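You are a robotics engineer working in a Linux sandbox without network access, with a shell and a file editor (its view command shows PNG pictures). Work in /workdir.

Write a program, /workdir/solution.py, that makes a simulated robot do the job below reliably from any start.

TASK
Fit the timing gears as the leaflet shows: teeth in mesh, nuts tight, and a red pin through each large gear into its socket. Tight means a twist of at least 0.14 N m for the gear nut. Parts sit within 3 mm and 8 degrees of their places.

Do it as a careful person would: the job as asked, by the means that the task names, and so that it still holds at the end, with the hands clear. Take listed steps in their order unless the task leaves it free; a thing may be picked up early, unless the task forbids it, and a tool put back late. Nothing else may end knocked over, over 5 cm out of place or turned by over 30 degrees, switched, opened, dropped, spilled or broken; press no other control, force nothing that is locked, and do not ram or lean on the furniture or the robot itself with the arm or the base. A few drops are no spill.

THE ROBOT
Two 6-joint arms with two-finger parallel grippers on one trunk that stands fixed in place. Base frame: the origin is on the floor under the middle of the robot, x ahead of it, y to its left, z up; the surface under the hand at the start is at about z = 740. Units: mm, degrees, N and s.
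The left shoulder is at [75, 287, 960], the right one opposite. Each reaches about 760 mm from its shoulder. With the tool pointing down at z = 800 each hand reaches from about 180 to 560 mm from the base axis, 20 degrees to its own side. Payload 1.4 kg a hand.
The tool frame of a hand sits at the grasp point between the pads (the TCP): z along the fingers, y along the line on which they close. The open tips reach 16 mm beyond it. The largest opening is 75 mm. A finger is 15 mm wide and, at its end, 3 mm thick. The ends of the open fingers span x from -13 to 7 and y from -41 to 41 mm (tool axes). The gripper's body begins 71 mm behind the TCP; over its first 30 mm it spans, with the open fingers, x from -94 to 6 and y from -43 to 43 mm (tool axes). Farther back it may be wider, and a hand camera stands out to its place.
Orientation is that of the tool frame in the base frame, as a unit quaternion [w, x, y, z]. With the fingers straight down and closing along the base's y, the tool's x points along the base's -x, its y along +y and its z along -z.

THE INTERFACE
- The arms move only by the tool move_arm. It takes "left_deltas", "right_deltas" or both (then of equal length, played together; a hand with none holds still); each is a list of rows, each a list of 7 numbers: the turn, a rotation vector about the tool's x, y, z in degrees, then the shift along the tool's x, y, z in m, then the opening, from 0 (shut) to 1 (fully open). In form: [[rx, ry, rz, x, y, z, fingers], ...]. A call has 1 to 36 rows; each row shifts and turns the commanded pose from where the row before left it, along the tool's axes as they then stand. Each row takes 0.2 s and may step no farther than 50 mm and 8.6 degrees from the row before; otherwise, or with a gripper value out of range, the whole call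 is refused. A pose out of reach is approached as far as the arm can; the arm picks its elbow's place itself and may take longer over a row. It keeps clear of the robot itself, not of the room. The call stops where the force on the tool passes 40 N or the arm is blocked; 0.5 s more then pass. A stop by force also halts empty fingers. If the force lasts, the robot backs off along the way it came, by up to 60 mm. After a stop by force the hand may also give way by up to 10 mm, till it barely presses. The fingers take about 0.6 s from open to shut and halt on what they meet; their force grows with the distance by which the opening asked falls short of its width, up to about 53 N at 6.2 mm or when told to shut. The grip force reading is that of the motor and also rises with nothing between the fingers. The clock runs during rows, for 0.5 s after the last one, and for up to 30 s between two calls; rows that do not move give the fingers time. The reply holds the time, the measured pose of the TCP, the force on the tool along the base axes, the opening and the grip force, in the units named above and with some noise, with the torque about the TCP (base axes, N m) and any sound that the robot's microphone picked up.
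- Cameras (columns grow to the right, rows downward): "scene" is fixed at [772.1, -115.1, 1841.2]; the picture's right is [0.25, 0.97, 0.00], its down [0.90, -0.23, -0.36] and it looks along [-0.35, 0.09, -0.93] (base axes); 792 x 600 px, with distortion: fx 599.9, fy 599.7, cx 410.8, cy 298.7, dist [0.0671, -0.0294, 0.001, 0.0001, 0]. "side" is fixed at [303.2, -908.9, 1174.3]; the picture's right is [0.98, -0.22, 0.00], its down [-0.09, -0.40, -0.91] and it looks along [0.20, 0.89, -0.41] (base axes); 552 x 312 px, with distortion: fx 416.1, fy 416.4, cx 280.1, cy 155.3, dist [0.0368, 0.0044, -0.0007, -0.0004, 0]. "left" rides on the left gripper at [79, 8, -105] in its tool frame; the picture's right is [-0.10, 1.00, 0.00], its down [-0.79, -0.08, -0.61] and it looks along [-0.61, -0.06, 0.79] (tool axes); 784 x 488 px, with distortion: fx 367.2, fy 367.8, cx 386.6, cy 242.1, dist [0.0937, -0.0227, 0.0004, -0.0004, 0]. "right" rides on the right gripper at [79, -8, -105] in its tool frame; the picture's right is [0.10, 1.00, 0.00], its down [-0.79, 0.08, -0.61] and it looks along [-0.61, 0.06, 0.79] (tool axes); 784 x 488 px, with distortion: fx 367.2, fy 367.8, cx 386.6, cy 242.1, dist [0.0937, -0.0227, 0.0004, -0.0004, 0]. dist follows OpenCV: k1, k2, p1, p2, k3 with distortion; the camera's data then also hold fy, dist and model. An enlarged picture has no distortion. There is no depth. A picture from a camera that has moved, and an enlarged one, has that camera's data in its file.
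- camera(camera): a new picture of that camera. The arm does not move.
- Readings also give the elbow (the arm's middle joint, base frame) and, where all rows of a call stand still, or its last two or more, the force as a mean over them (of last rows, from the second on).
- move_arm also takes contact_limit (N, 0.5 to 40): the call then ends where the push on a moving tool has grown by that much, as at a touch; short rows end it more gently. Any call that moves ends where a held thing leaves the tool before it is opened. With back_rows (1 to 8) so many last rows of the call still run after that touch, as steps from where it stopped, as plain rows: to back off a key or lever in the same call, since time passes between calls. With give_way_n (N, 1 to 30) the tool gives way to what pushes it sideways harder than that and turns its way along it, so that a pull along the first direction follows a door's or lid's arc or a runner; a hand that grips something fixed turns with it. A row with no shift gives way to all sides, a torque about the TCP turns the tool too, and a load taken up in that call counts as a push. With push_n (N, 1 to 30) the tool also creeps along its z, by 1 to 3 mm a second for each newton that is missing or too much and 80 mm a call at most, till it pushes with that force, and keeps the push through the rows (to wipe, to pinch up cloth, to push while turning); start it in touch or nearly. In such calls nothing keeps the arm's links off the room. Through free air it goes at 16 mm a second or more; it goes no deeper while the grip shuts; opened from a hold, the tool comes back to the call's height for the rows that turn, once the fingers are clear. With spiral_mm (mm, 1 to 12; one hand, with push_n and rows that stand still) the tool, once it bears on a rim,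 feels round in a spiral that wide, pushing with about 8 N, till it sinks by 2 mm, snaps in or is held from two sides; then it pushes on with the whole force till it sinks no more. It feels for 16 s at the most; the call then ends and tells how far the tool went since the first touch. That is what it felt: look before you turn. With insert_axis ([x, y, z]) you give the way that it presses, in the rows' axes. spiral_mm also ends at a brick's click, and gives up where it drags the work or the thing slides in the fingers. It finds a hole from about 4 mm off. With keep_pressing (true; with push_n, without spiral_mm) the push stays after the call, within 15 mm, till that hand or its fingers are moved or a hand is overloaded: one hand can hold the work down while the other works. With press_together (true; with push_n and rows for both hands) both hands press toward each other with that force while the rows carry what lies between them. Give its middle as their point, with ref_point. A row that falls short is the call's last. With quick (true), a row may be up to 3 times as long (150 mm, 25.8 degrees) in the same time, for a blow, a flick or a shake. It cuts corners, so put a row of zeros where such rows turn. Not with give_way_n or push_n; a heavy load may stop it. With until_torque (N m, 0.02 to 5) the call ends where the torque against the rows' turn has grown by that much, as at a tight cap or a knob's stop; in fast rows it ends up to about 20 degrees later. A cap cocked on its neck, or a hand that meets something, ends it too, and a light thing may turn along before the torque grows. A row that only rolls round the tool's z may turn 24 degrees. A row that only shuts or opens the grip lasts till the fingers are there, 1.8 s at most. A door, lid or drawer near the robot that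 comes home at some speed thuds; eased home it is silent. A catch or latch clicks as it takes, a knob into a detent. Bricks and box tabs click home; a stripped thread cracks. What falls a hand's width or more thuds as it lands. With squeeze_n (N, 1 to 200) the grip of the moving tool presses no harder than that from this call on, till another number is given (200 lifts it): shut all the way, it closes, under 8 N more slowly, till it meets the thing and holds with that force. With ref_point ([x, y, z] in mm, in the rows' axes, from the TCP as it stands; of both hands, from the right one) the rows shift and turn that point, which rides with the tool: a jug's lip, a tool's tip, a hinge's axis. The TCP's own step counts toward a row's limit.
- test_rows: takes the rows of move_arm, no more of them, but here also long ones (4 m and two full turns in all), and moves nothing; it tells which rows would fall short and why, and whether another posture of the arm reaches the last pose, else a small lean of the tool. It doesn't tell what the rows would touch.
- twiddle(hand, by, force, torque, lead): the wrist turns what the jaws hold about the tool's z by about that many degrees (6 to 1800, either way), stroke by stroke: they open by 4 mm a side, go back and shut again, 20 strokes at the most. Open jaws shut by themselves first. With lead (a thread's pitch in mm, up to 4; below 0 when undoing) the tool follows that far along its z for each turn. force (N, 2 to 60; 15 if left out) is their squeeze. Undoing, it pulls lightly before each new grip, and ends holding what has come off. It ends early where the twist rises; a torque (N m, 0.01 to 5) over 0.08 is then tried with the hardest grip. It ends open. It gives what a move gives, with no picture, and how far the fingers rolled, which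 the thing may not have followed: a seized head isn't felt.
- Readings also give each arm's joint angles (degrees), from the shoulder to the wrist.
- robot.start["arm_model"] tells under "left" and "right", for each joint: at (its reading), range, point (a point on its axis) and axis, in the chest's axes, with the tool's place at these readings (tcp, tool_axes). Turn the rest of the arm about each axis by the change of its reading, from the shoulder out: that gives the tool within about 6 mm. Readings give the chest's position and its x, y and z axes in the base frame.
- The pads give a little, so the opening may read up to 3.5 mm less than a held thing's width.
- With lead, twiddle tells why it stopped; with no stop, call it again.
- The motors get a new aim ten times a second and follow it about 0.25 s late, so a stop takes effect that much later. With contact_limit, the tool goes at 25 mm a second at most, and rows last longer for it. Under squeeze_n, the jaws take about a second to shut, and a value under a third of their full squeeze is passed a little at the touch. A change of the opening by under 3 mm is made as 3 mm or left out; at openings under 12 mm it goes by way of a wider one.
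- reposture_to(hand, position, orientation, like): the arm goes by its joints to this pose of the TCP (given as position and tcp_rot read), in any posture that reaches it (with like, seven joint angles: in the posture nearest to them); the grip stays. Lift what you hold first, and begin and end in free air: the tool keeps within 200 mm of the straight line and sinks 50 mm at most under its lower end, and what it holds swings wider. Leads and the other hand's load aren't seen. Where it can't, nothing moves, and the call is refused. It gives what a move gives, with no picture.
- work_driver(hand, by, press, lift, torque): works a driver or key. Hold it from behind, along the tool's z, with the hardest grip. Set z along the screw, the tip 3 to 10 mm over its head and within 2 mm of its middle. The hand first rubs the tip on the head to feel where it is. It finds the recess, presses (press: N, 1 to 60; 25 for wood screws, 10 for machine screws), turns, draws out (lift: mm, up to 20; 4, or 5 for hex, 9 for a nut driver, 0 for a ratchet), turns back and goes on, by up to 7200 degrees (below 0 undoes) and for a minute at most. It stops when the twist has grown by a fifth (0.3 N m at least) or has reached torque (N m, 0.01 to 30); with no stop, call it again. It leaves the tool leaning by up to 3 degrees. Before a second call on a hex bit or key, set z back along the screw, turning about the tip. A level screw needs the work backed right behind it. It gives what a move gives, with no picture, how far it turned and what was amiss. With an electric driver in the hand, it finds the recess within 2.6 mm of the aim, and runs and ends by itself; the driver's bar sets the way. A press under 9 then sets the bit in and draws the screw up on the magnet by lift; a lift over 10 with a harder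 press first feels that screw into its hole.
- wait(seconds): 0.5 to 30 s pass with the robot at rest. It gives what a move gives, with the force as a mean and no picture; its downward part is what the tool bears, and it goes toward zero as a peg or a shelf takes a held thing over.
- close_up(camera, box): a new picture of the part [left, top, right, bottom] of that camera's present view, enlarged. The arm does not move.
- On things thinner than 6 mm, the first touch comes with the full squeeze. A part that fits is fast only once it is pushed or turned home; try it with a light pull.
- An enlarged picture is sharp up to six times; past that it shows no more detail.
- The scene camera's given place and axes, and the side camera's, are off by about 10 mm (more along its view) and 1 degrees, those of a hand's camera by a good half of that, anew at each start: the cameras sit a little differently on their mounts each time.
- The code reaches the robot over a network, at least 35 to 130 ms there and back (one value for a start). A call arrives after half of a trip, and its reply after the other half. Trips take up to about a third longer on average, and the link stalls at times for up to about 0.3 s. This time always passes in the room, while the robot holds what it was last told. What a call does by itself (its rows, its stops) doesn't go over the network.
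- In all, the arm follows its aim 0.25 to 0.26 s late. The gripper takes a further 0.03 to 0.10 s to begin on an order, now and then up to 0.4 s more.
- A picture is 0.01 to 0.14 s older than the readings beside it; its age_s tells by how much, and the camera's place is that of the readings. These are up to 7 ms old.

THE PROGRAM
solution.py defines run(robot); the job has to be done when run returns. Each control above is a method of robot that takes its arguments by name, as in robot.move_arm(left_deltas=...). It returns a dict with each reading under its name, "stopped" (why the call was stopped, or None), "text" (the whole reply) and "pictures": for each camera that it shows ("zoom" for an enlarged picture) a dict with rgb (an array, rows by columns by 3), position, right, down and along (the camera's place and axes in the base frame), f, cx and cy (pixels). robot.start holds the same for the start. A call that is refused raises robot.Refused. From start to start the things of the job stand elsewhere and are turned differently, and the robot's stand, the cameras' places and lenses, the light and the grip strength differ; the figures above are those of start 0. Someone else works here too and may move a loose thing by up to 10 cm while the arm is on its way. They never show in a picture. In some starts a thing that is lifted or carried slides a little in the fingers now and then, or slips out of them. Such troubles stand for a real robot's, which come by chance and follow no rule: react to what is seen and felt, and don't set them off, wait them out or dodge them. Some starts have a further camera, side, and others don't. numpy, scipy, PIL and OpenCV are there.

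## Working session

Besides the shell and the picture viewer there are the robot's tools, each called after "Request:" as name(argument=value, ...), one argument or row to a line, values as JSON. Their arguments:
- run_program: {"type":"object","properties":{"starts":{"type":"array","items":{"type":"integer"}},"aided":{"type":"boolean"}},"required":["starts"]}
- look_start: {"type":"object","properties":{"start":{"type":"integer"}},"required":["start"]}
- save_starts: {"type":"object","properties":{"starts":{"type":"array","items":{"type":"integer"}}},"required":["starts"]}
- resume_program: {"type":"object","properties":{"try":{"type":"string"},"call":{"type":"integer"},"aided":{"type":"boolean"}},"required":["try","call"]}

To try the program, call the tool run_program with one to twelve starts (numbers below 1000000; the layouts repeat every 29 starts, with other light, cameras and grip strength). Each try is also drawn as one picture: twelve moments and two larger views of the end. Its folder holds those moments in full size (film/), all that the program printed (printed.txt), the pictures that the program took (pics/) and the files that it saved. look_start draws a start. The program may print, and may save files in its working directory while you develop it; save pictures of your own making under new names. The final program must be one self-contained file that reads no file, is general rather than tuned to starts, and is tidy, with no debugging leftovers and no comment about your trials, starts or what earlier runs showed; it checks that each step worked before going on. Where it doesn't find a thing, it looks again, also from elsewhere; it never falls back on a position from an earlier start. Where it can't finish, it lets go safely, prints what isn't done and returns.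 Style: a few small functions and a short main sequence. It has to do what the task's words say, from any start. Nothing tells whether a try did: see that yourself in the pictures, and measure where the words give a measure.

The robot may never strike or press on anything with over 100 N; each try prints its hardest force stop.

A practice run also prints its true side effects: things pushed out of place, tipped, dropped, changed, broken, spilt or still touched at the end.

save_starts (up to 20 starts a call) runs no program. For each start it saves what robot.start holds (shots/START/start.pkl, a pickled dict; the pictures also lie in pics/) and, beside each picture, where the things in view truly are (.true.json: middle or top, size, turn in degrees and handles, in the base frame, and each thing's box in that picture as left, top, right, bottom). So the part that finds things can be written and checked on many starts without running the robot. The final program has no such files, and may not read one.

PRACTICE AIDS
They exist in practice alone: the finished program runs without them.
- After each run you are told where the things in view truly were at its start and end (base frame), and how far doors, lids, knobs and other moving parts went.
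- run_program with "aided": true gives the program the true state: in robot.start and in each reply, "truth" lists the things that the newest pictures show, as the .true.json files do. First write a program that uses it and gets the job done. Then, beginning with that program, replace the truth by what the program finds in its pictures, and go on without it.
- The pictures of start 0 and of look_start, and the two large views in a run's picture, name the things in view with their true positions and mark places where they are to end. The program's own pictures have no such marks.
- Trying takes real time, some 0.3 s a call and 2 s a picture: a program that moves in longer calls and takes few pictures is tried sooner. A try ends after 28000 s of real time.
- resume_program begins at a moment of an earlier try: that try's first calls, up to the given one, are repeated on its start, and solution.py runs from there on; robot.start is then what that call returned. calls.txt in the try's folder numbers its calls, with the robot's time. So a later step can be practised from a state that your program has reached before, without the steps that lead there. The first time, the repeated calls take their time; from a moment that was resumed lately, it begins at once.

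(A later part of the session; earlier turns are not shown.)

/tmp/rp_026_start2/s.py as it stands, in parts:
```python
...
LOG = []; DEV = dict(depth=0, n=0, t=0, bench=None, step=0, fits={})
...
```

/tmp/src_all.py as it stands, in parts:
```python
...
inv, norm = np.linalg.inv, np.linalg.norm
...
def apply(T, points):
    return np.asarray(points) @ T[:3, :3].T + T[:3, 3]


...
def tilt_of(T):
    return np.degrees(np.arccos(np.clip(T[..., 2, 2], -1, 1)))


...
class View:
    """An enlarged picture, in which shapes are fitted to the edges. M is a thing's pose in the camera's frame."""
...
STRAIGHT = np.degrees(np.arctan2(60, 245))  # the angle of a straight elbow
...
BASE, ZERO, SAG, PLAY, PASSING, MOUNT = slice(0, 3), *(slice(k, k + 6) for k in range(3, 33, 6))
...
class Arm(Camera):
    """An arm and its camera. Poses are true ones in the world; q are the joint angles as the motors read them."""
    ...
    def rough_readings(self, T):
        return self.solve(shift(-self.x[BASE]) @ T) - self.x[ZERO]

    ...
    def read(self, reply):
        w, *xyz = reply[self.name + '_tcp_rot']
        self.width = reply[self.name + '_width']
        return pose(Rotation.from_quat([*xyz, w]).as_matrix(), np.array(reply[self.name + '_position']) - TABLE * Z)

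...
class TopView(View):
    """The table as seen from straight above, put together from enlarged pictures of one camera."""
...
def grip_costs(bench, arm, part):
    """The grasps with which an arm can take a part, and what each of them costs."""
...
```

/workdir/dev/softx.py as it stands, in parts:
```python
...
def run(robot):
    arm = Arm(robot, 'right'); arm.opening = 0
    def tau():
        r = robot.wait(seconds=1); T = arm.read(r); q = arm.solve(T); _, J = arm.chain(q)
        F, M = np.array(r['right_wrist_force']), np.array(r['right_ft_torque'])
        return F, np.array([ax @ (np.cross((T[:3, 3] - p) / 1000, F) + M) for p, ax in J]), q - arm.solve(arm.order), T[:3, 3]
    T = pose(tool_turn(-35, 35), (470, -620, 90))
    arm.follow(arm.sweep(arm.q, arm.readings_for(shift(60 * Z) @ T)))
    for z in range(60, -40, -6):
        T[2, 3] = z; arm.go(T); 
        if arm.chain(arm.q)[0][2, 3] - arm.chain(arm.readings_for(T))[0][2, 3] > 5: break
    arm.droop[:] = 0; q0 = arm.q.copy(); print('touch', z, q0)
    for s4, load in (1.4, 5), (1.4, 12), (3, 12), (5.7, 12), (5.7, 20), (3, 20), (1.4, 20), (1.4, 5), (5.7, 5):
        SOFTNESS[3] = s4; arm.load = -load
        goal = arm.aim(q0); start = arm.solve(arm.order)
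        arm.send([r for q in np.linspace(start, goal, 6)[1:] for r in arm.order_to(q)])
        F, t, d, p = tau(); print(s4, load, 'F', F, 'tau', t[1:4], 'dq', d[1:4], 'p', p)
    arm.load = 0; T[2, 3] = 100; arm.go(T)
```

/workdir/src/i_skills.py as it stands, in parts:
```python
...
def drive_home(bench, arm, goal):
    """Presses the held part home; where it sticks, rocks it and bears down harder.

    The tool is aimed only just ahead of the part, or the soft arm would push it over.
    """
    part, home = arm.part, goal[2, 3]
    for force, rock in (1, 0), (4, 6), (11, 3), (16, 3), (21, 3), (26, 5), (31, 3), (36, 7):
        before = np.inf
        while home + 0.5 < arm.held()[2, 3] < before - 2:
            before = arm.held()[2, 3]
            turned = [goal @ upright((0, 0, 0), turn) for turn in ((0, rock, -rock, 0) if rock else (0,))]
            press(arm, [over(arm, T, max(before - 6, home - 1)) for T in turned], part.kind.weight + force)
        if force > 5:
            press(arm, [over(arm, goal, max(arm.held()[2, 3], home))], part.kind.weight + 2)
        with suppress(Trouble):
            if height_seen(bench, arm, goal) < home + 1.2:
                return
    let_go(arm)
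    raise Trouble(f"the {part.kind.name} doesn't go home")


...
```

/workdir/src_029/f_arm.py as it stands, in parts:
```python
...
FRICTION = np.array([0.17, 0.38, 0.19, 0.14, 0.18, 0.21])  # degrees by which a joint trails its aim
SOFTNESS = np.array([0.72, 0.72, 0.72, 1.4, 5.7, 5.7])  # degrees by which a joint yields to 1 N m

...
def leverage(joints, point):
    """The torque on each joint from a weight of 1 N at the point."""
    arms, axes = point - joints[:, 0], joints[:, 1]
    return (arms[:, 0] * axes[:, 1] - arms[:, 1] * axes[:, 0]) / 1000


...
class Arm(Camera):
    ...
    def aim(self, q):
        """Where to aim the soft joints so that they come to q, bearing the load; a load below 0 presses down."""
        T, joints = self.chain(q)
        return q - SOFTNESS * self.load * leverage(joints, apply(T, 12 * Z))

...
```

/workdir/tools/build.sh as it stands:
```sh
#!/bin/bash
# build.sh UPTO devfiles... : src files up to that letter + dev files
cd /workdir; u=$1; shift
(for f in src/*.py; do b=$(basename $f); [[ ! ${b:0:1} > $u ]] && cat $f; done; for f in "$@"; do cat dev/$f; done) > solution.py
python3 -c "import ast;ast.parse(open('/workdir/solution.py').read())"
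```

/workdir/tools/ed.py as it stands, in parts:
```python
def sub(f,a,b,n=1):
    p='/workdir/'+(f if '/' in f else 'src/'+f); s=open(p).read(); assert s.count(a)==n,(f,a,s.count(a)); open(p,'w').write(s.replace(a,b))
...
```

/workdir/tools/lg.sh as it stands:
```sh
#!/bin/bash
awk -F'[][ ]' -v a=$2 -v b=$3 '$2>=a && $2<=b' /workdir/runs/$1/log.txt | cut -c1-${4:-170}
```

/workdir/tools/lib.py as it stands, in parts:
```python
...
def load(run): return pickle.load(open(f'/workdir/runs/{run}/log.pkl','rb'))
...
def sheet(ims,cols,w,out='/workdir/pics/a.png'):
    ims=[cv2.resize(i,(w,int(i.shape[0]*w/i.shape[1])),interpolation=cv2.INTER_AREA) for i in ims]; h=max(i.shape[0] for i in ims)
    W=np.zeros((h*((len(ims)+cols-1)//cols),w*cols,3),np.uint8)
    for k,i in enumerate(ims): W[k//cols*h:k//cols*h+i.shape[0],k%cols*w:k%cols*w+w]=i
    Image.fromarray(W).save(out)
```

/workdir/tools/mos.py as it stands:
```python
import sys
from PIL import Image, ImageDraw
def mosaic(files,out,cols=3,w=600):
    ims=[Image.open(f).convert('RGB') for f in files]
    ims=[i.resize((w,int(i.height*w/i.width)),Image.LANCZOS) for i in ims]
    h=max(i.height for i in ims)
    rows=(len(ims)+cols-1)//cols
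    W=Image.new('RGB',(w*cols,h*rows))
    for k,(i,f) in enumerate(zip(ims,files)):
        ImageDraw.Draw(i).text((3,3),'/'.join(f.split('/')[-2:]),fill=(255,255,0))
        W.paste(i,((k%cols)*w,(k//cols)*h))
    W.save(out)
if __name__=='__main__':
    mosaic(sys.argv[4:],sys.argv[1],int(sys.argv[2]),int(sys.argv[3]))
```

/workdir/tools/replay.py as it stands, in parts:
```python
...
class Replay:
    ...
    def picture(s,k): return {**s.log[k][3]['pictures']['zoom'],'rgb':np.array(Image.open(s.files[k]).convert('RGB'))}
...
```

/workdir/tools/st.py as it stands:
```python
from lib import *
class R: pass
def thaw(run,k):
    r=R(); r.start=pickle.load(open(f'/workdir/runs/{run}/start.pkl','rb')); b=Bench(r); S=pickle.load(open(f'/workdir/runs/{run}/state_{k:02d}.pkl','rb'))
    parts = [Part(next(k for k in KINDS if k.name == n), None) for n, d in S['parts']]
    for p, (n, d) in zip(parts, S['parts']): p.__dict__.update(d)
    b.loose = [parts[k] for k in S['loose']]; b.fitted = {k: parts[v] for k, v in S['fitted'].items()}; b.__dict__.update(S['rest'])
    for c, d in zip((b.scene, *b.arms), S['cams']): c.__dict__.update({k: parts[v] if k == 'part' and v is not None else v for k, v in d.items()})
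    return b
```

```bash
cd /workdir; python3 - <<'E'
s=open('dev/softx.py').read()
s=s.replace("(1.4, 5), (1.4, 12), (3, 12), (5.7, 12), (5.7, 20), (3, 20), (1.4, 20), (1.4, 5), (5.7, 5)","(4, 5), (4, 12), (4, 16), (4, 20), (4, 25), (4, 30), (4, 35), (4, 5), (5.7, 12), (5.7, 20)")
s=s.replace("    arm = Arm(robot, 'right'); arm.opening = 0\n","""    arm = Arm(robot, 'right'); arm.opening = 0
    f = robot.move_arm
    class R:
        start = robot.start; wait = robot.wait
        def move_arm(s, **k):
            r = f(**k); t = [l for l in r['text'].split('\\n') if ':' not in l[:32] or 'stopped' in l]
            if t: print(' / '.join(t)[:300])
            return r
    arm.robot = R()
""")
open('dev/softx.py','w').write(s)
E
tools/build.sh f softx.py
```

```text
(no output)
```

Request:
run_program(
  starts=[26],
)

```text
start 26: the program ran to its end; ended at 51 s after 33 calls; force stops 0; side effects: none; picture: runs/032_start26/film.png
truly, at the start (base frame, mm): idler bush middle [327.0, 294.0, 752.0], turned 44.0 degrees; idler gear middle [479.0, 418.0, 752.0], turned -151.0 degrees; gear washer middle [365.0, -166.0, 754.0], turned -90.0 degrees; crank gear middle [468.0, 291.0, 752.0], turned -142.0 degrees; gear washer middle [365.0, -222.0, 754.0], turned -90.0 degrees; cam gear middle [206.0, 115.0, 752.0], turned 170.0 degrees; gear washer middle [365.0, -278.0, 754.0], turned -90.0 degrees; pump gear middle [221.0, -256.0, 752.0], turned -4.0 degrees; gear washer middle [364.0, -340.0, 754.0], turned -89.0 degrees; timing pin middle [418.0, -300.0, 766.0], turned 62.0 degrees; timing pin middle [430.0, -117.0, 766.0], turned 72.0 degrees; gear nut middle [246.0, -348.0, 746.0], turned -139.0 degrees; gear nut middle [607.0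, -316.0, 746.0], turned -46.0 degrees; gear nut middle [277.0, -163.0, 746.0], turned -123.0 degrees; gear nut middle [514.0, -244.0, 746.0], turned 149.0 degrees; timing case middle [375.0, 52.0, 771.0], turned -90.0 degrees
truly, at the end (base frame, mm): idler bush middle [327.0, 294.0, 752.0], turned 44.0 degrees; idler gear middle [479.0, 418.0, 752.0], turned -151.0 degrees; gear washer middle [365.0, -166.0, 754.0], turned -90.0 degrees; crank gear middle [468.0, 291.0, 752.0], turned -142.0 degrees; gear washer middle [365.0, -222.0, 754.0], turned -90.0 degrees; cam gear middle [206.0, 115.0, 752.0], turned 170.0 degrees; gear washer middle [365.0, -278.0, 754.0], turned -90.0 degrees; pump gear middle [221.0, -256.0, 752.0], turned -4.0 degrees; gear washer middle [364.0, -340.0, 754.0], turned -89.0 degrees; timing pin middle [418.0, -300.0, 766.0], turned 62.0 degrees; timing pin middle [430.0, -117.0, 766.0], turned 72.0 degrees; gear nut middle [246.0, -348.0, 746.0], turned -139.0 degrees; gear nut middle [607.0, -316.0, 746.0], turned -46.0 degrees; gear nut middle [277.0, -163.0, 746.0], turned -123.0 degrees; gear nut middle [514.0, -244.0, 746.0], turned 149.0 degrees; timing case middle [375.0, 52.0, 771.0], turned -90.0 degrees
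-110.0]
right joints allow a turn about the tool's z of: [120.0, -110.0]
right joints allow a turn about the tool's z of: [120.0, -110.0]
right joints allow a turn about the tool's z of: [120.0, -110.0]
right joints allow a turn about the tool's z of: [120.0, -110.0]
touch 0 [-38.26  49.61  92.35   2.37  88.32  -2.64]
right joints allow a turn about the tool's z of: [120.0, -120.0]
4 5 F [-2.3  0.4  5.4] tau [-2.3  -0.86 -0.12] dq [-1.82 -0.99 -2.23] p [ 472.1 -621.8   13.5]
right joints allow a turn about the tool's z of: [120.0, -120.0]
4 12 F [-1.6  0.7 13.1] tau [-6.21 -3.29 -0.96] dq [-4.32 -2.54 -5.18] p [ 471.  -621.6   12.5]
right joints allow a turn about the tool's z of: [120.0, -120.0]
4 16 F [-3.2  1.7 18. ] tau [-8.32 -4.09 -1.12] dq [-5.85 -2.84 -7.61] p [ 470.2 -620.6   11. ]
right joints allow a turn about the tool's z of: [120.0, -120.0]
4 20 F [-2.6  2.5 21.5] tau [-10.03  -5.09  -1.44] dq [-7.24 -3.73 -9.08] p [ 469.1 -619.6    9.8]
right joints allow a turn about the tool's z of: [120.0, -120.0] / stopped in row 5 (right hand): the arm was blocked (hand on something outside); the commanded pose is now the measured one
4 25 F [-1.1  1.2  5.2] tau [-2.31 -0.99 -0.22] dq [-0.02 -0.01  0.03] p [ 471.4 -623.3   14.2]
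right joints allow a turn about the tool's z of: [120.0, -120.0] / stopped in row 5 (right hand): the arm was blocked (hand on something outside); the commanded pose is now the measured one
4 30 F [-2.2  2.2  4.6] tau [-1.7  -0.24  0.15] dq [-0.04 -0.    0.03] p [ 471.3 -623.    13.9]
right joints allow a turn about the tool's z of: [120.0, -120.0] / stopped in row 5 (right hand): the arm was blocked (hand on something outside); the commanded pose is now the measured one
4 35 F [-2.2  1.8  3.3] tau [-1.12  0.03  0.21] dq [-0.01 -0.2   0.35] p [ 471.8 -622.1   13.7]
right joints allow a turn about the tool's z of: [120.0, -120.0]
4 5 F [-2.   2.1  7.8] tau [-3.39 -1.32 -0.22] dq [-1.61 -1.66 -1.19] p [ 471.9 -621.5   13.3]
right joints allow a turn about the tool's z of: [120.0, -120.0]
5.7 12 F [ 0.  -0.5 15. ] tau [-7.65 -4.67 -1.64] dq [-4.1  -3.07 -6.25] p [ 469.9 -619.8   11.2]
right joints allow a turn about the tool's z of: [120.0, -120.0] / stopped in row 5 (right hand): the arm was blocked (hand on something outside); the commanded pose is now the measured one
5.7 20 F [-1.1  1.3  3. ] tau [-1.17 -0.28  0.06] dq [-0.04  0.02  0.02] p [ 472.7 -622.4   14.6]
right joints allow a turn about the tool's z of: [120.0, -110.0]
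```

```bash
cd /workdir/tools; cat > /tmp/e2.py <<'E'
from ed import *
sub('f_arm.py','0.72, 0.72, 0.72, 1.4, 5.7, 5.7','0.72, 0.72, 0.72, 4.5, 5.7, 5.7')
sub('f_arm.py','return q - SOFTNESS * self.load * leverage(joints, apply(T, 12 * Z))','return q - np.clip(SOFTNESS * self.load * leverage(joints, apply(T, 12 * Z)), -9, 9)')
sub('i_skills.py','(1, 0), (4, 6), (11, 3), (16, 3), (21, 3), (26, 5), (31, 3), (36, 7)','(1, 0), (4, 6), (11, 3), (16, 3), (21, 3), (26, 5), (32, 7)')
E
python3 - < /tmp/e2.py; cat lib.py rp.py study.py snaps.py | cut -c1-220; ls ../runs/029_start28/pics | head -5; ls ../runs/029_start28/pics | wc -l; grep -n "> survey\|  survey" ../runs/029_start28/log.txt ../runs/029_start2/log.txt ../runs/029_start23/log.txt | cut -c1-110 | awk 'NR%2==0' | tail -32
```

```text
import sys,glob,pickle,json,os,time
from PIL import Image
sys.path[:0]=['/workdir/tools']
from mos import mosaic
from lay import truth
def source(upto='z'):
    return ''.join(open(f).read() for f in sorted(glob.glob('/workdir/src/*.py')) if os.path.basename(f)[0]<=upto)
open('/tmp/src_all.py','w').write(source(os.environ.get('UPTO','z')))
exec(compile(open('/tmp/src_all.py').read(),'/tmp/src_all.py','exec'))
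np.set_printoptions(suppress=True,linewidth=200,precision=2)
def load(run): return pickle.load(open(f'/workdir/runs/{run}/log.pkl','rb'))
def undist(p):
    K=np.array([[p['f'],0,p['cx']],[0,p['fy'],p['cy']],[0,0,1]]); K2=K.copy(); K2[1,1]=p['f']
    return {**p,'rgb':cv2.undistort(p['rgb'],K,np.array(p['dist']),None,K2)}
def draw(view,uv,col=(0,255,0),k=2,im=None,gam=0.7):
    if im is None: im=cv2.resize(((view.rgb/255.)**gam*255).astype(np.uint8),None,fx=k,fy=k,interpolation=cv2.INTER_CUBIC)
    for u in uv: cv2.circle(im,tuple(int(round(a)) for a in ((u+0.5)*k-0.5)*16),16,col,-1,cv2.LINE_AA,4)
    return im
def overlay(view,shape,M,**k):
    P,n=view.outline(shape,M); return draw(view,view.pixels(apply(M,P)),**k)
def sheet(ims,cols,w,out='/workdir/pics/a.png'):
    ims=[cv2.resize(i,(w,int(i.shape[0]*w/i.shape[1])),interpolation=cv2.INTER_AREA) for i in ims]; h=max(i.shape[0] for i in ims)
    W=np.zeros((h*((len(ims)+cols-1)//cols),w*cols,3),np.uint8)
    for k,i in enumerate(ims): W[k//cols*h:k//cols*h+i.shape[0],k%cols*w:k%cols*w+w]=i
    Image.fromarray(W).save(out)
# replay a run's replies through the present source, as far as the calls agree
import sys,os,glob,shutil
sys.path.insert(0,'/workdir/tools')
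from replay import *
run=sys.argv[1]; extra=sys.argv[2:]
src=''.join(open(f).read() for f in sorted(glob.glob('/workdir/src/*.py')))+''.join(open('/workdir/dev/'+f).read() for f in ['wrap.py']+extra)
d='/tmp/rp_'+run; shutil.rmtree(d,ignore_errors=True); os.makedirs(d); open(d+'/s.py','w').write(src); os.environ['OV']='1'
G={'__name__':'sol'}; exec(compile(src,d+'/s.py','exec'),G); os.chdir(d); R=Replay(run)
try: G['run'](R)
except End as e: print('END',e)
from lib import *
from replay import Replay
exec(open('/workdir/dev/wrap.py').read().split('def freeze')[1].join(['def freeze','']).split('_attempt = attempt')[0])
class Study:
    def __init__(s,run,off=0):
        s.R=Replay(run); s.off=off; s.snaps=pickle.load(open(f'/tmp/rp_{run}/snap.pkl','rb'))
    def at(s,n,k=0):
        import copy
        rec=[r for r in s.snaps if r['n']==n][k]; b=Bench(s.R); thaw(b,copy.deepcopy(rec['S'])); cam=next(c for c in (b.scene,*b.arms) if c.name==rec['cam'])
        v=View(s.R.picture(n-1-s.off)); v.covered=np.unpackbits(rec['covered'])[:v.covered.size].reshape(v.covered.shape)
        return b,cam,v,rec
# replay a run through its own program, keeping what each locate call had
import sys,os,shutil
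sys.path.insert(0,'/workdir/tools')
from replay import *
for run in sys.argv[1:]:
    src=open(f'/workdir/runs/{run}/solution.py').read()+open('/workdir/dev/snap.py').read()
    d='/tmp/rp_'+run; shutil.rmtree(d,ignore_errors=True); os.makedirs(d); open(d+'/s.py','w').write(src)
    G={'__name__':'sol'}; exec(compile(src,d+'/s.py','exec'),G); os.chdir(d); R=Replay(run)
    try: G['run'](R)
    except End as e: print('END',e)
000_left.json
000_left.png
000_right.json
000_right.png
000_scene.json
1450
../runs/029_start28/log.txt:22:[26 t12]   survey missing [] clutter 261 places 139 shades [np.float64(0.51), n
../runs/029_start28/log.txt:76:[113 t135]   survey missing [('bush', 1)] clutter 259 places 143 shades [np.flo
../runs/029_start28/log.txt:370:[311 t300]   survey missing [('bush', 1)] clutter 259 places 145 shades [np.fl
../runs/029_start28/log.txt:655:[500 t460]   survey missing [('bush', 1)] clutter 259 places 143 shades [np.fl
../runs/029_start28/log.txt:955:[695 t621]   survey missing [('bush', 1)] clutter 259 places 142 shades [np.fl
../runs/029_start28/log.txt:1239:[888 t784]   survey missing [('bush', 1)] clutter 259 places 141 shades [np.f
../runs/029_start2/log.txt:22:[26 t11]   survey missing [] clutter 189 places 148 shades [np.float64(1.79), np
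../runs/029_start2/log.txt:153:[251 t314]   survey missing [] clutter 180 places 143 shades [np.float64(0.61),
../runs/029_start2/log.txt:259:[397 t493]   survey missing [] clutter 180 places 147 shades [np.float64(0.6), 
../runs/029_start2/log.txt:460:[708 t868]   survey missing [('nut', 1)] clutter 222 places 159 shades [np.floa
../runs/029_start2/log.txt:919:[1494 t2125]   survey missing [('nut', 1)] clutter 222 places 163 shades [np.fl
../runs/029_start2/log.txt:1191:[1678 t2300]   survey missing [('nut', 1)] clutter 222 places 163 shades [np.f
../runs/029_start2/log.txt:1467:[1858 t2470]   survey missing [('nut', 1)] clutter 222 places 163 shades [np.f
../runs/029_start2/log.txt:1745:[2042 t2644]   survey missing [('nut', 1)] clutter 222 places 163 shades [np.f
../runs/029_start2/log.txt:2013:[2220 t2813]   survey missing [('nut', 1)] clutter 222 places 163 shades [np.f
../runs/029_start23/log.txt:22:[26 t12]   survey missing [] clutter 337 places 119 shades [np.float64(1.27), n
../runs/029_start23/log.txt:140:[217 t262]   survey missing [] clutter 300 places 119 shades [np.float64(0.54)
../runs/029_start23/log.txt:290:[429 t500]   survey missing [] clutter 300 places 130 shades [np.float64(1.27)
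../runs/029_start23/log.txt:529:[960 t1234]   survey missing [('nut', 1)] clutter 342 places 135 shades [np.fl
../runs/029_start23/log.txt:876:[1456 t2129]   survey missing [('nut', 1)] clutter 342 places 138 shades [np.f
../runs/029_start23/log.txt:1116:[1627 t2298]   survey missing [('nut', 1)] clutter 342 places 138 shades [np.
../runs/029_start23/log.txt:1359:[1802 t2473]   survey missing [('nut', 1)] clutter 342 places 138 shades [np.
../runs/029_start23/log.txt:1588:[1970 t2642]   survey missing [('nut', 1)] clutter 342 places 138 shades [np.
../runs/029_start23/log.txt:1836:[2137 t2807]   survey missing [('nut', 1)] clutter 342 places 138 shades [np.
```

```bash
cd /workdir/tools; cat replay.py | head -40 | cut -c1-200; cat > t.py <<'E'
from st import *
from replay import Replay
def topview(run,k,last):
    """top view from the 8 pictures that end at call `last`"""
    b=thaw(run,k); R=Replay(run); _,LOG=load(run)
    idx=[i for i in range(last-40,last) if LOG[i][0]=='close_up' and LOG[i][2]['camera']=='scene' and LOG[i][2]['box'][2]-LOG[i][2]['box'][0]>230][:8]
    it=iter(idx); b.scene.look=lambda *a: View(R.picture(next(it)))
    return b,TopView(b.scene,[(x,y,0) for x in (340,640) for y in (-480,-160,160,480)],200),R,idx
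if __name__=='__main__':
  ims=[]
  for run,k,last in ('029_start28',1,113),('029_start2',11,708),('029_start23',12,960):
    b,top,R,idx=topview(run,k,last); print(idx)
    other=top.seen&~top.table&~top.blue&~top.red
    im=top.rgb.copy(); im[other]=im[other]//2+np.array([127,0,127],np.uint8); ims.append(im)
  sheet(ims,1,1100)
E
python3 t.py
```

```text
import sys,glob,pickle,os,copy,io,contextlib
import numpy as np
from PIL import Image
class End(BaseException): pass
class Replay:
    class Refused(Exception): pass
    def __init__(s,run):
        s.start,s.log=pickle.load(open(f'/workdir/runs/{run}/log.pkl','rb')); s.k=0
        n=sum(l[0]=='close_up' for l in s.log); files=sorted(glob.glob(f'/workdir/runs/{run}/pics/*_zoom.png'),key=lambda f:int(os.path.basename(f).split('_')[0]))[-n:] if n else []
        s.files=dict(zip([k for k,l in enumerate(s.log) if l[0]=='close_up'],files))
    def picture(s,k): return {**s.log[k][3]['pictures']['zoom'],'rgb':np.array(Image.open(s.files[k]).convert('RGB'))}
    def __getattr__(s,name):
        def g(**kw):
            if s.k>=len(s.log) or s.log[s.k][0]!=name: raise End(s.k)
            r=dict(s.log[s.k][3])
            if name=='close_up': r['pictures']={'zoom':s.picture(s.k)}
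            s.k+=1; return r
        return g
def replay(run,src=None,patch=None,quiet=True):
    G={'__name__':'sol'}; f=src or f'/workdir/runs/{run}/solution.py'; exec(compile(open(f).read(),f,'exec'),G)
    os.makedirs('/tmp/rp',exist_ok=True); os.chdir('/tmp/rp'); R=Replay(run); G['dump']=lambda r:None
    if patch: patch(G,R)
    with contextlib.redirect_stdout(io.StringIO() if quiet else sys.stdout):
        try: G['run'](R)
        except End as e: print('END',e,file=sys.stderr)
        except Exception as e:
            if not quiet: raise
            print('EXC',repr(e),file=sys.stderr)
    return G,R
def fits(run):
    out=[]
    def patch(G,R):
        f=G['View'].fit
        def g(view,shape,M,spread,screen=None):
            r=f(view,shape,M,spread,screen); name=next((k for k,v in G['KINDS'].items() if v.shape is shape),'other')
            keep=None
            out.append(dict(run=run,k=R.k-1,name=name,score=r[0],M=r[1],M0=M,spread=spread,covered=np.packbits(view.covered),screen=screen is not None)); return r
        G['View'].fit=g
    replay(run,patch=patch); pickle.dump(out,open(f'/workdir/runs/{run}/fits.pkl','wb')); return out
if __name__=='__main__':
[102, 103, 104, 105, 106, 107, 108, 109]
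[697, 698, 699, 700, 701, 702, 703, 704]
[949, 950, 951, 952, 953, 954, 955, 956]
```

View /workdir/pics/a.png

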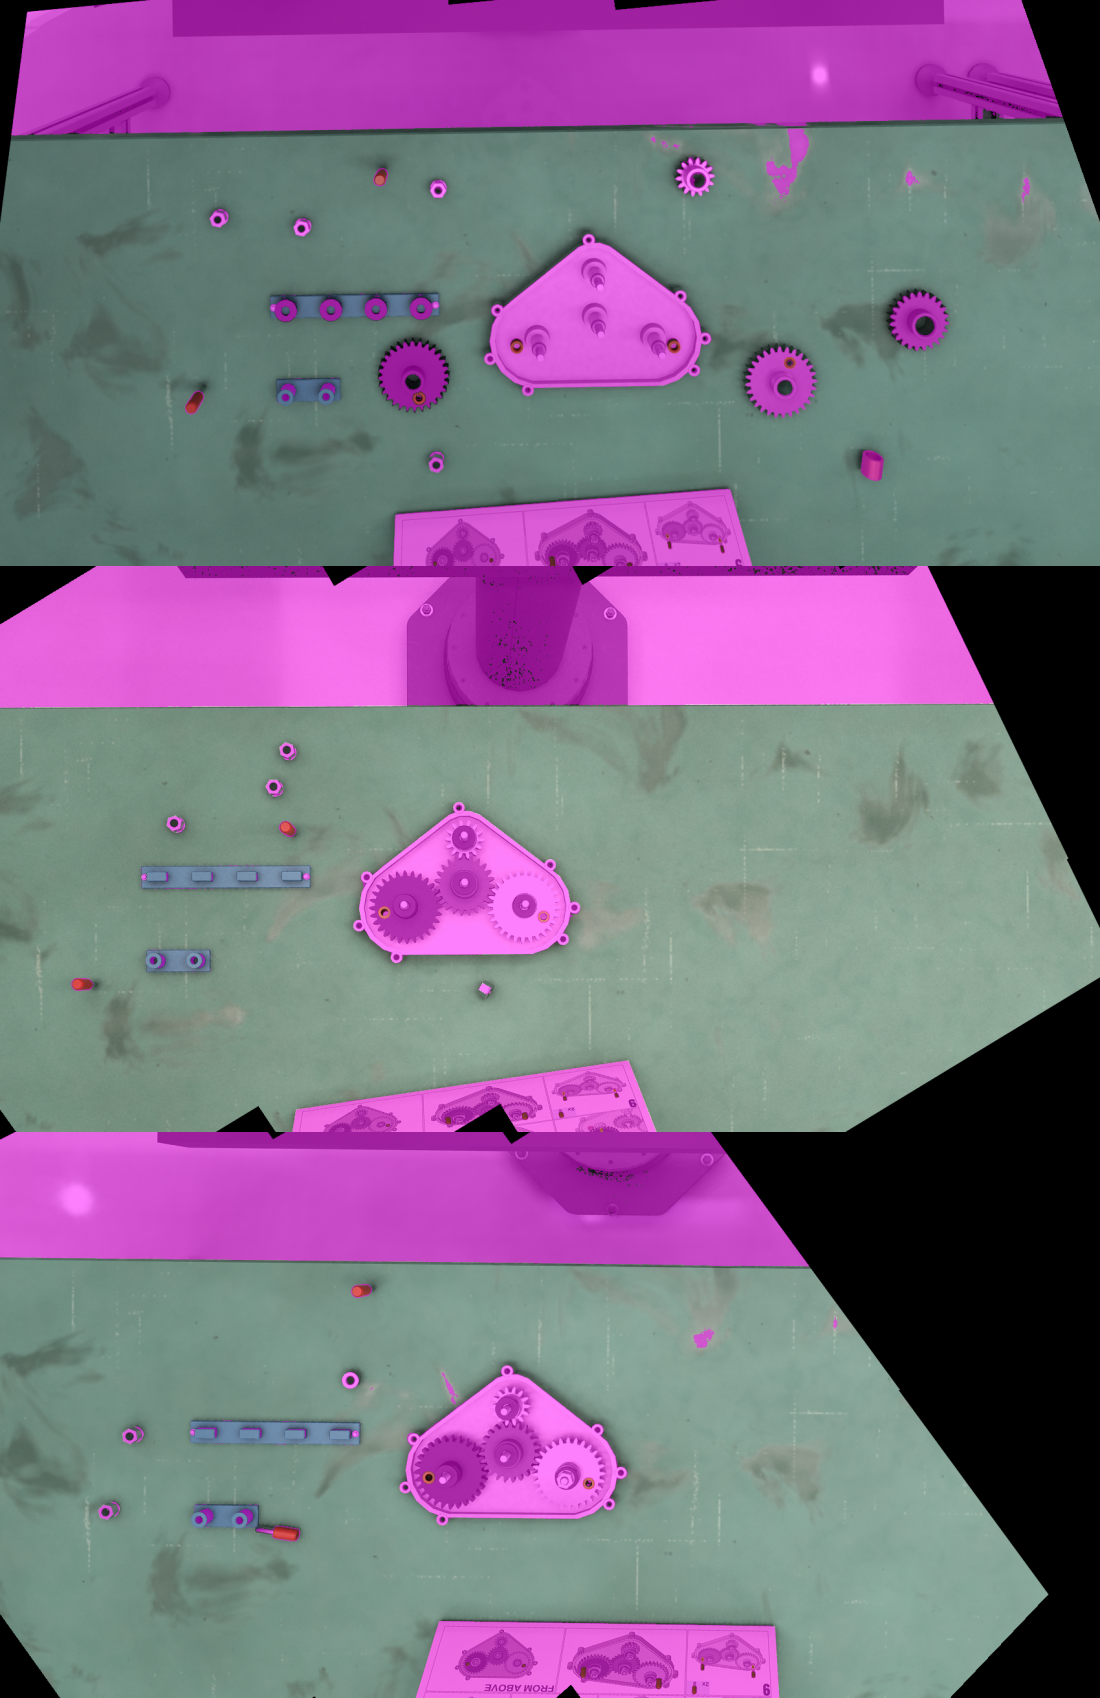

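```bash
cd /workdir/tools; cp t.py tv.py; cat > t.py <<'E'
from st import *
for run,k in ('029_start28',1),('029_start2',10),('029_start10',4),('029_start17',10),('029_start4',7),('029_start22',10),('029_start1',1),('029_start24',10),('029_start7',1):
    b=thaw(run,k); print(run,[a.x[BASE].round(0) for a in b.arms])
    for p in b.loose:
        d=min(norm((p.T[:3,3]-a.root-a.x[BASE])[:2]) for a in b.arms)
        if d>630:
            out=[]
            for a in b.arms:
                g,c=grip_costs(b,a,p)
                if len(c): T=p.T@g[c.argmin()]; q=a.rough_readings(T); out.append('%s %.0f pitch %.0f bend %.0f n%d'%(a.name,c.min(),180-tilt_of(T),q[2]-STRAIGHT,len(c)))
            print('  ',p.kind.name,p.T[:2,3].round(0),'d %.0f'%d,out)
E
python3 t.py; ./lg.sh 029_start24 685 704 150
```

```text
029_start28 [array([-32.,   4.,   0.]), array([ 9., -4.,  0.])]
   bush [742. 404.] d 720 ['left 29 pitch 59 bend 24 n4']
   nut [ 716. -141.] d 667 ['right 8 pitch 48 bend 39 n17']
029_start2 [array([  2., -10.,   0.]), array([-0., -8.,  0.])]
   pin [ 657. -568.] d 652 ['right 6 pitch 51 bend 53 n66']
   nut [673. -67.] d 659 ['left 55 pitch 57 bend 21 n1']
029_start10 [array([-14.,   6.,   1.]), array([-15.,   6.,  -0.])]
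   large gear [ 756. -195.] d 718 ['right 33 pitch 61 bend 23 n2']
   nut [642. -86.] d 633 ['right 8 pitch 51 bend 50 n31']
   nut [681. -38.] d 685 ['right 12 pitch 55 bend 41 n21']
029_start17 [array([ 5., -2., -1.]), array([-1.,  0., -1.])]
   nut [708. -69.] d 688 ['right 30 pitch 57 bend 32 n7']
029_start4 [array([-6., 15.,  0.]), array([-16.,   3.,  -2.])]
   nut [ 751. -154.] d 722 []
   nut [ 712. -105.] d 695 ['right 30 pitch 57 bend 25 n9']
029_start22 [array([ 2.,  4., -2.]), array([ 6.,  8., -1.])]
   nut [ 764. -280.] d 699 ['right 12 pitch 55 bend 32 n16']
029_start1 [array([-9., -4.,  0.]), array([-5.,  1., -1.])]
   large gear [ 748. -464.] d 712 ['right 17 pitch 59 bend 32 n9']
   nut [ 693. -321.] d 638 ['right 6 pitch 48 bend 47 n55']
029_start24 [array([-3.,  3., -2.]), array([-21.,   9.,  -0.])]
   nut [ 701. -158.] d 676 ['right 7 pitch 53 bend 44 n17']
029_start7 [array([44., 12., -1.]), array([25.,  6., -0.])]
   large gear [ 711. -211.] d 631 ['right 5 pitch 44 bend 51 n52']
   pin [ 748. -368.] d 667 ['right 6 pitch 53 bend 48 n50']
   bush [728. 446.] d 638 ['left 5 pitch 44 bend 48 n72']
[686 t795]   > sits  right washer@(514.4 -50.1 47.9 y119.3 t0.3)  3.50
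[688 t796]    case right 0.83 innov [-0.23  0.75  0.2 ]
[689 t796]    inspect right washer@(513.8 -49.8 42.2 y119.3 t0.1) 0.62 case:(-55.5 0.9 42.2 y120.1 t0.1)
[689 t796]  ===== 10 start_nut cam real 879 cpu 52
[689 t796]  > bring  nut 
[689 t796]   plan_move right pick (690.8 -160.4 18.0 y15.2 t129.0) goal (477.4 78.6 0.0 y45.0 t0.0) tool (469.7 70.9 18.0 y45.0 t129.0) direct False
[693 t804]   inspect right nut@(701.2 -158.8 0.0 y15.4 t0.0) 0.95
[693 t804]   plan_move right pick (690.6 -161.7 18.0 y15.4 t129.0) goal (477.4 78.6 0.0 y45.0 t0.0) tool (469.7 70.9 18.0 y45.0 t129.0) direct False
[695 t806]   inspect right nut@(701.5 -159.4 -0.0 y15.2 t0.0) 0.96
[698 t809]   inspect right nut@(701.8 -158.7 -0.0 y14.9 t0.0) 0.89
[700 t812]   grasp_part width 16.0 off [-1.26  0.91  0.87 -0.12  0.18 -0.18]
[703 t815]   held 0.30 moved [-0.21 -0.02  0.92  0.45  3.35  0.37]
[703 t815]   held 0.42 moved [ -0.24  -0.61   1.51 -15.87   5.61 -12.78]
[703 t815]   TROUBLE in see_held the nut has shifted in the grip
[703 t815]  FAILED the nut has shifted in the grip
[703 t815]  > free_hands 
[703 t815]   > set_down  right (429.0 127.1 0.0 y45.0 t0.0)
```

```bash
cd /workdir; python3 tools/mos.py pics/a.png 2 520 runs/029_start24/ov/0698_1.jpg runs/029_start24/ov/0703_1.jpg; tools/lg.sh 029_start24 704 740 150 | grep -v "inspect scene" | head; grep -h " held " runs/029*/log.txt | awk '{for(i=1;i<=NF;i++) if($i=="held") print int($(i+1)*10)/10}' | sort | uniq -c
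```

```text
[706 t822]    held 0.73 moved [-0.61  0.05  0.33  0.03 -0.51 -0.23]
[708 t826]    press 0.7 n1 at (-141.0 178.9 2.9 y45.7 t0.6) F [-1.3, -1.3, 0.3]
[713 t839]  > search 
[713 t839]   > survey 
[727 t839]   survey missing [] clutter 141 places 134 shades [np.float64(0.98), np.float64(0.36)]
[727 t839]  > bring  nut 
[727 t839]   plan_move left pick (423.1 127.5 20.0 y-14.9 t145.0) goal (596.4 20.0 55.5 y29.2 t0.0) tool (589.7 24.0 75.5 y-30.8 t145.0) direct True
[730 t850]   inspect left nut@(428.3 126.7 0.0 y45.3 t0.0) 0.83
[730 t850]   plan_move left pick (420.8 128.6 20.0 y-14.7 t145.0) goal (596.4 20.0 55.5 y29.2 t0.0) tool (589.7 24.0 75.5 y-30.8 t145.0) direct True
[735 t855]   inspect left nut@(428.1 126.4 0.0 y45.3 t0.0) 0.83
      8 0
      5 0.2
      5 0.3
     23 0.4
     21 0.5
    112 0.6
    214 0.7
    439 0.8
    136 0.9
```

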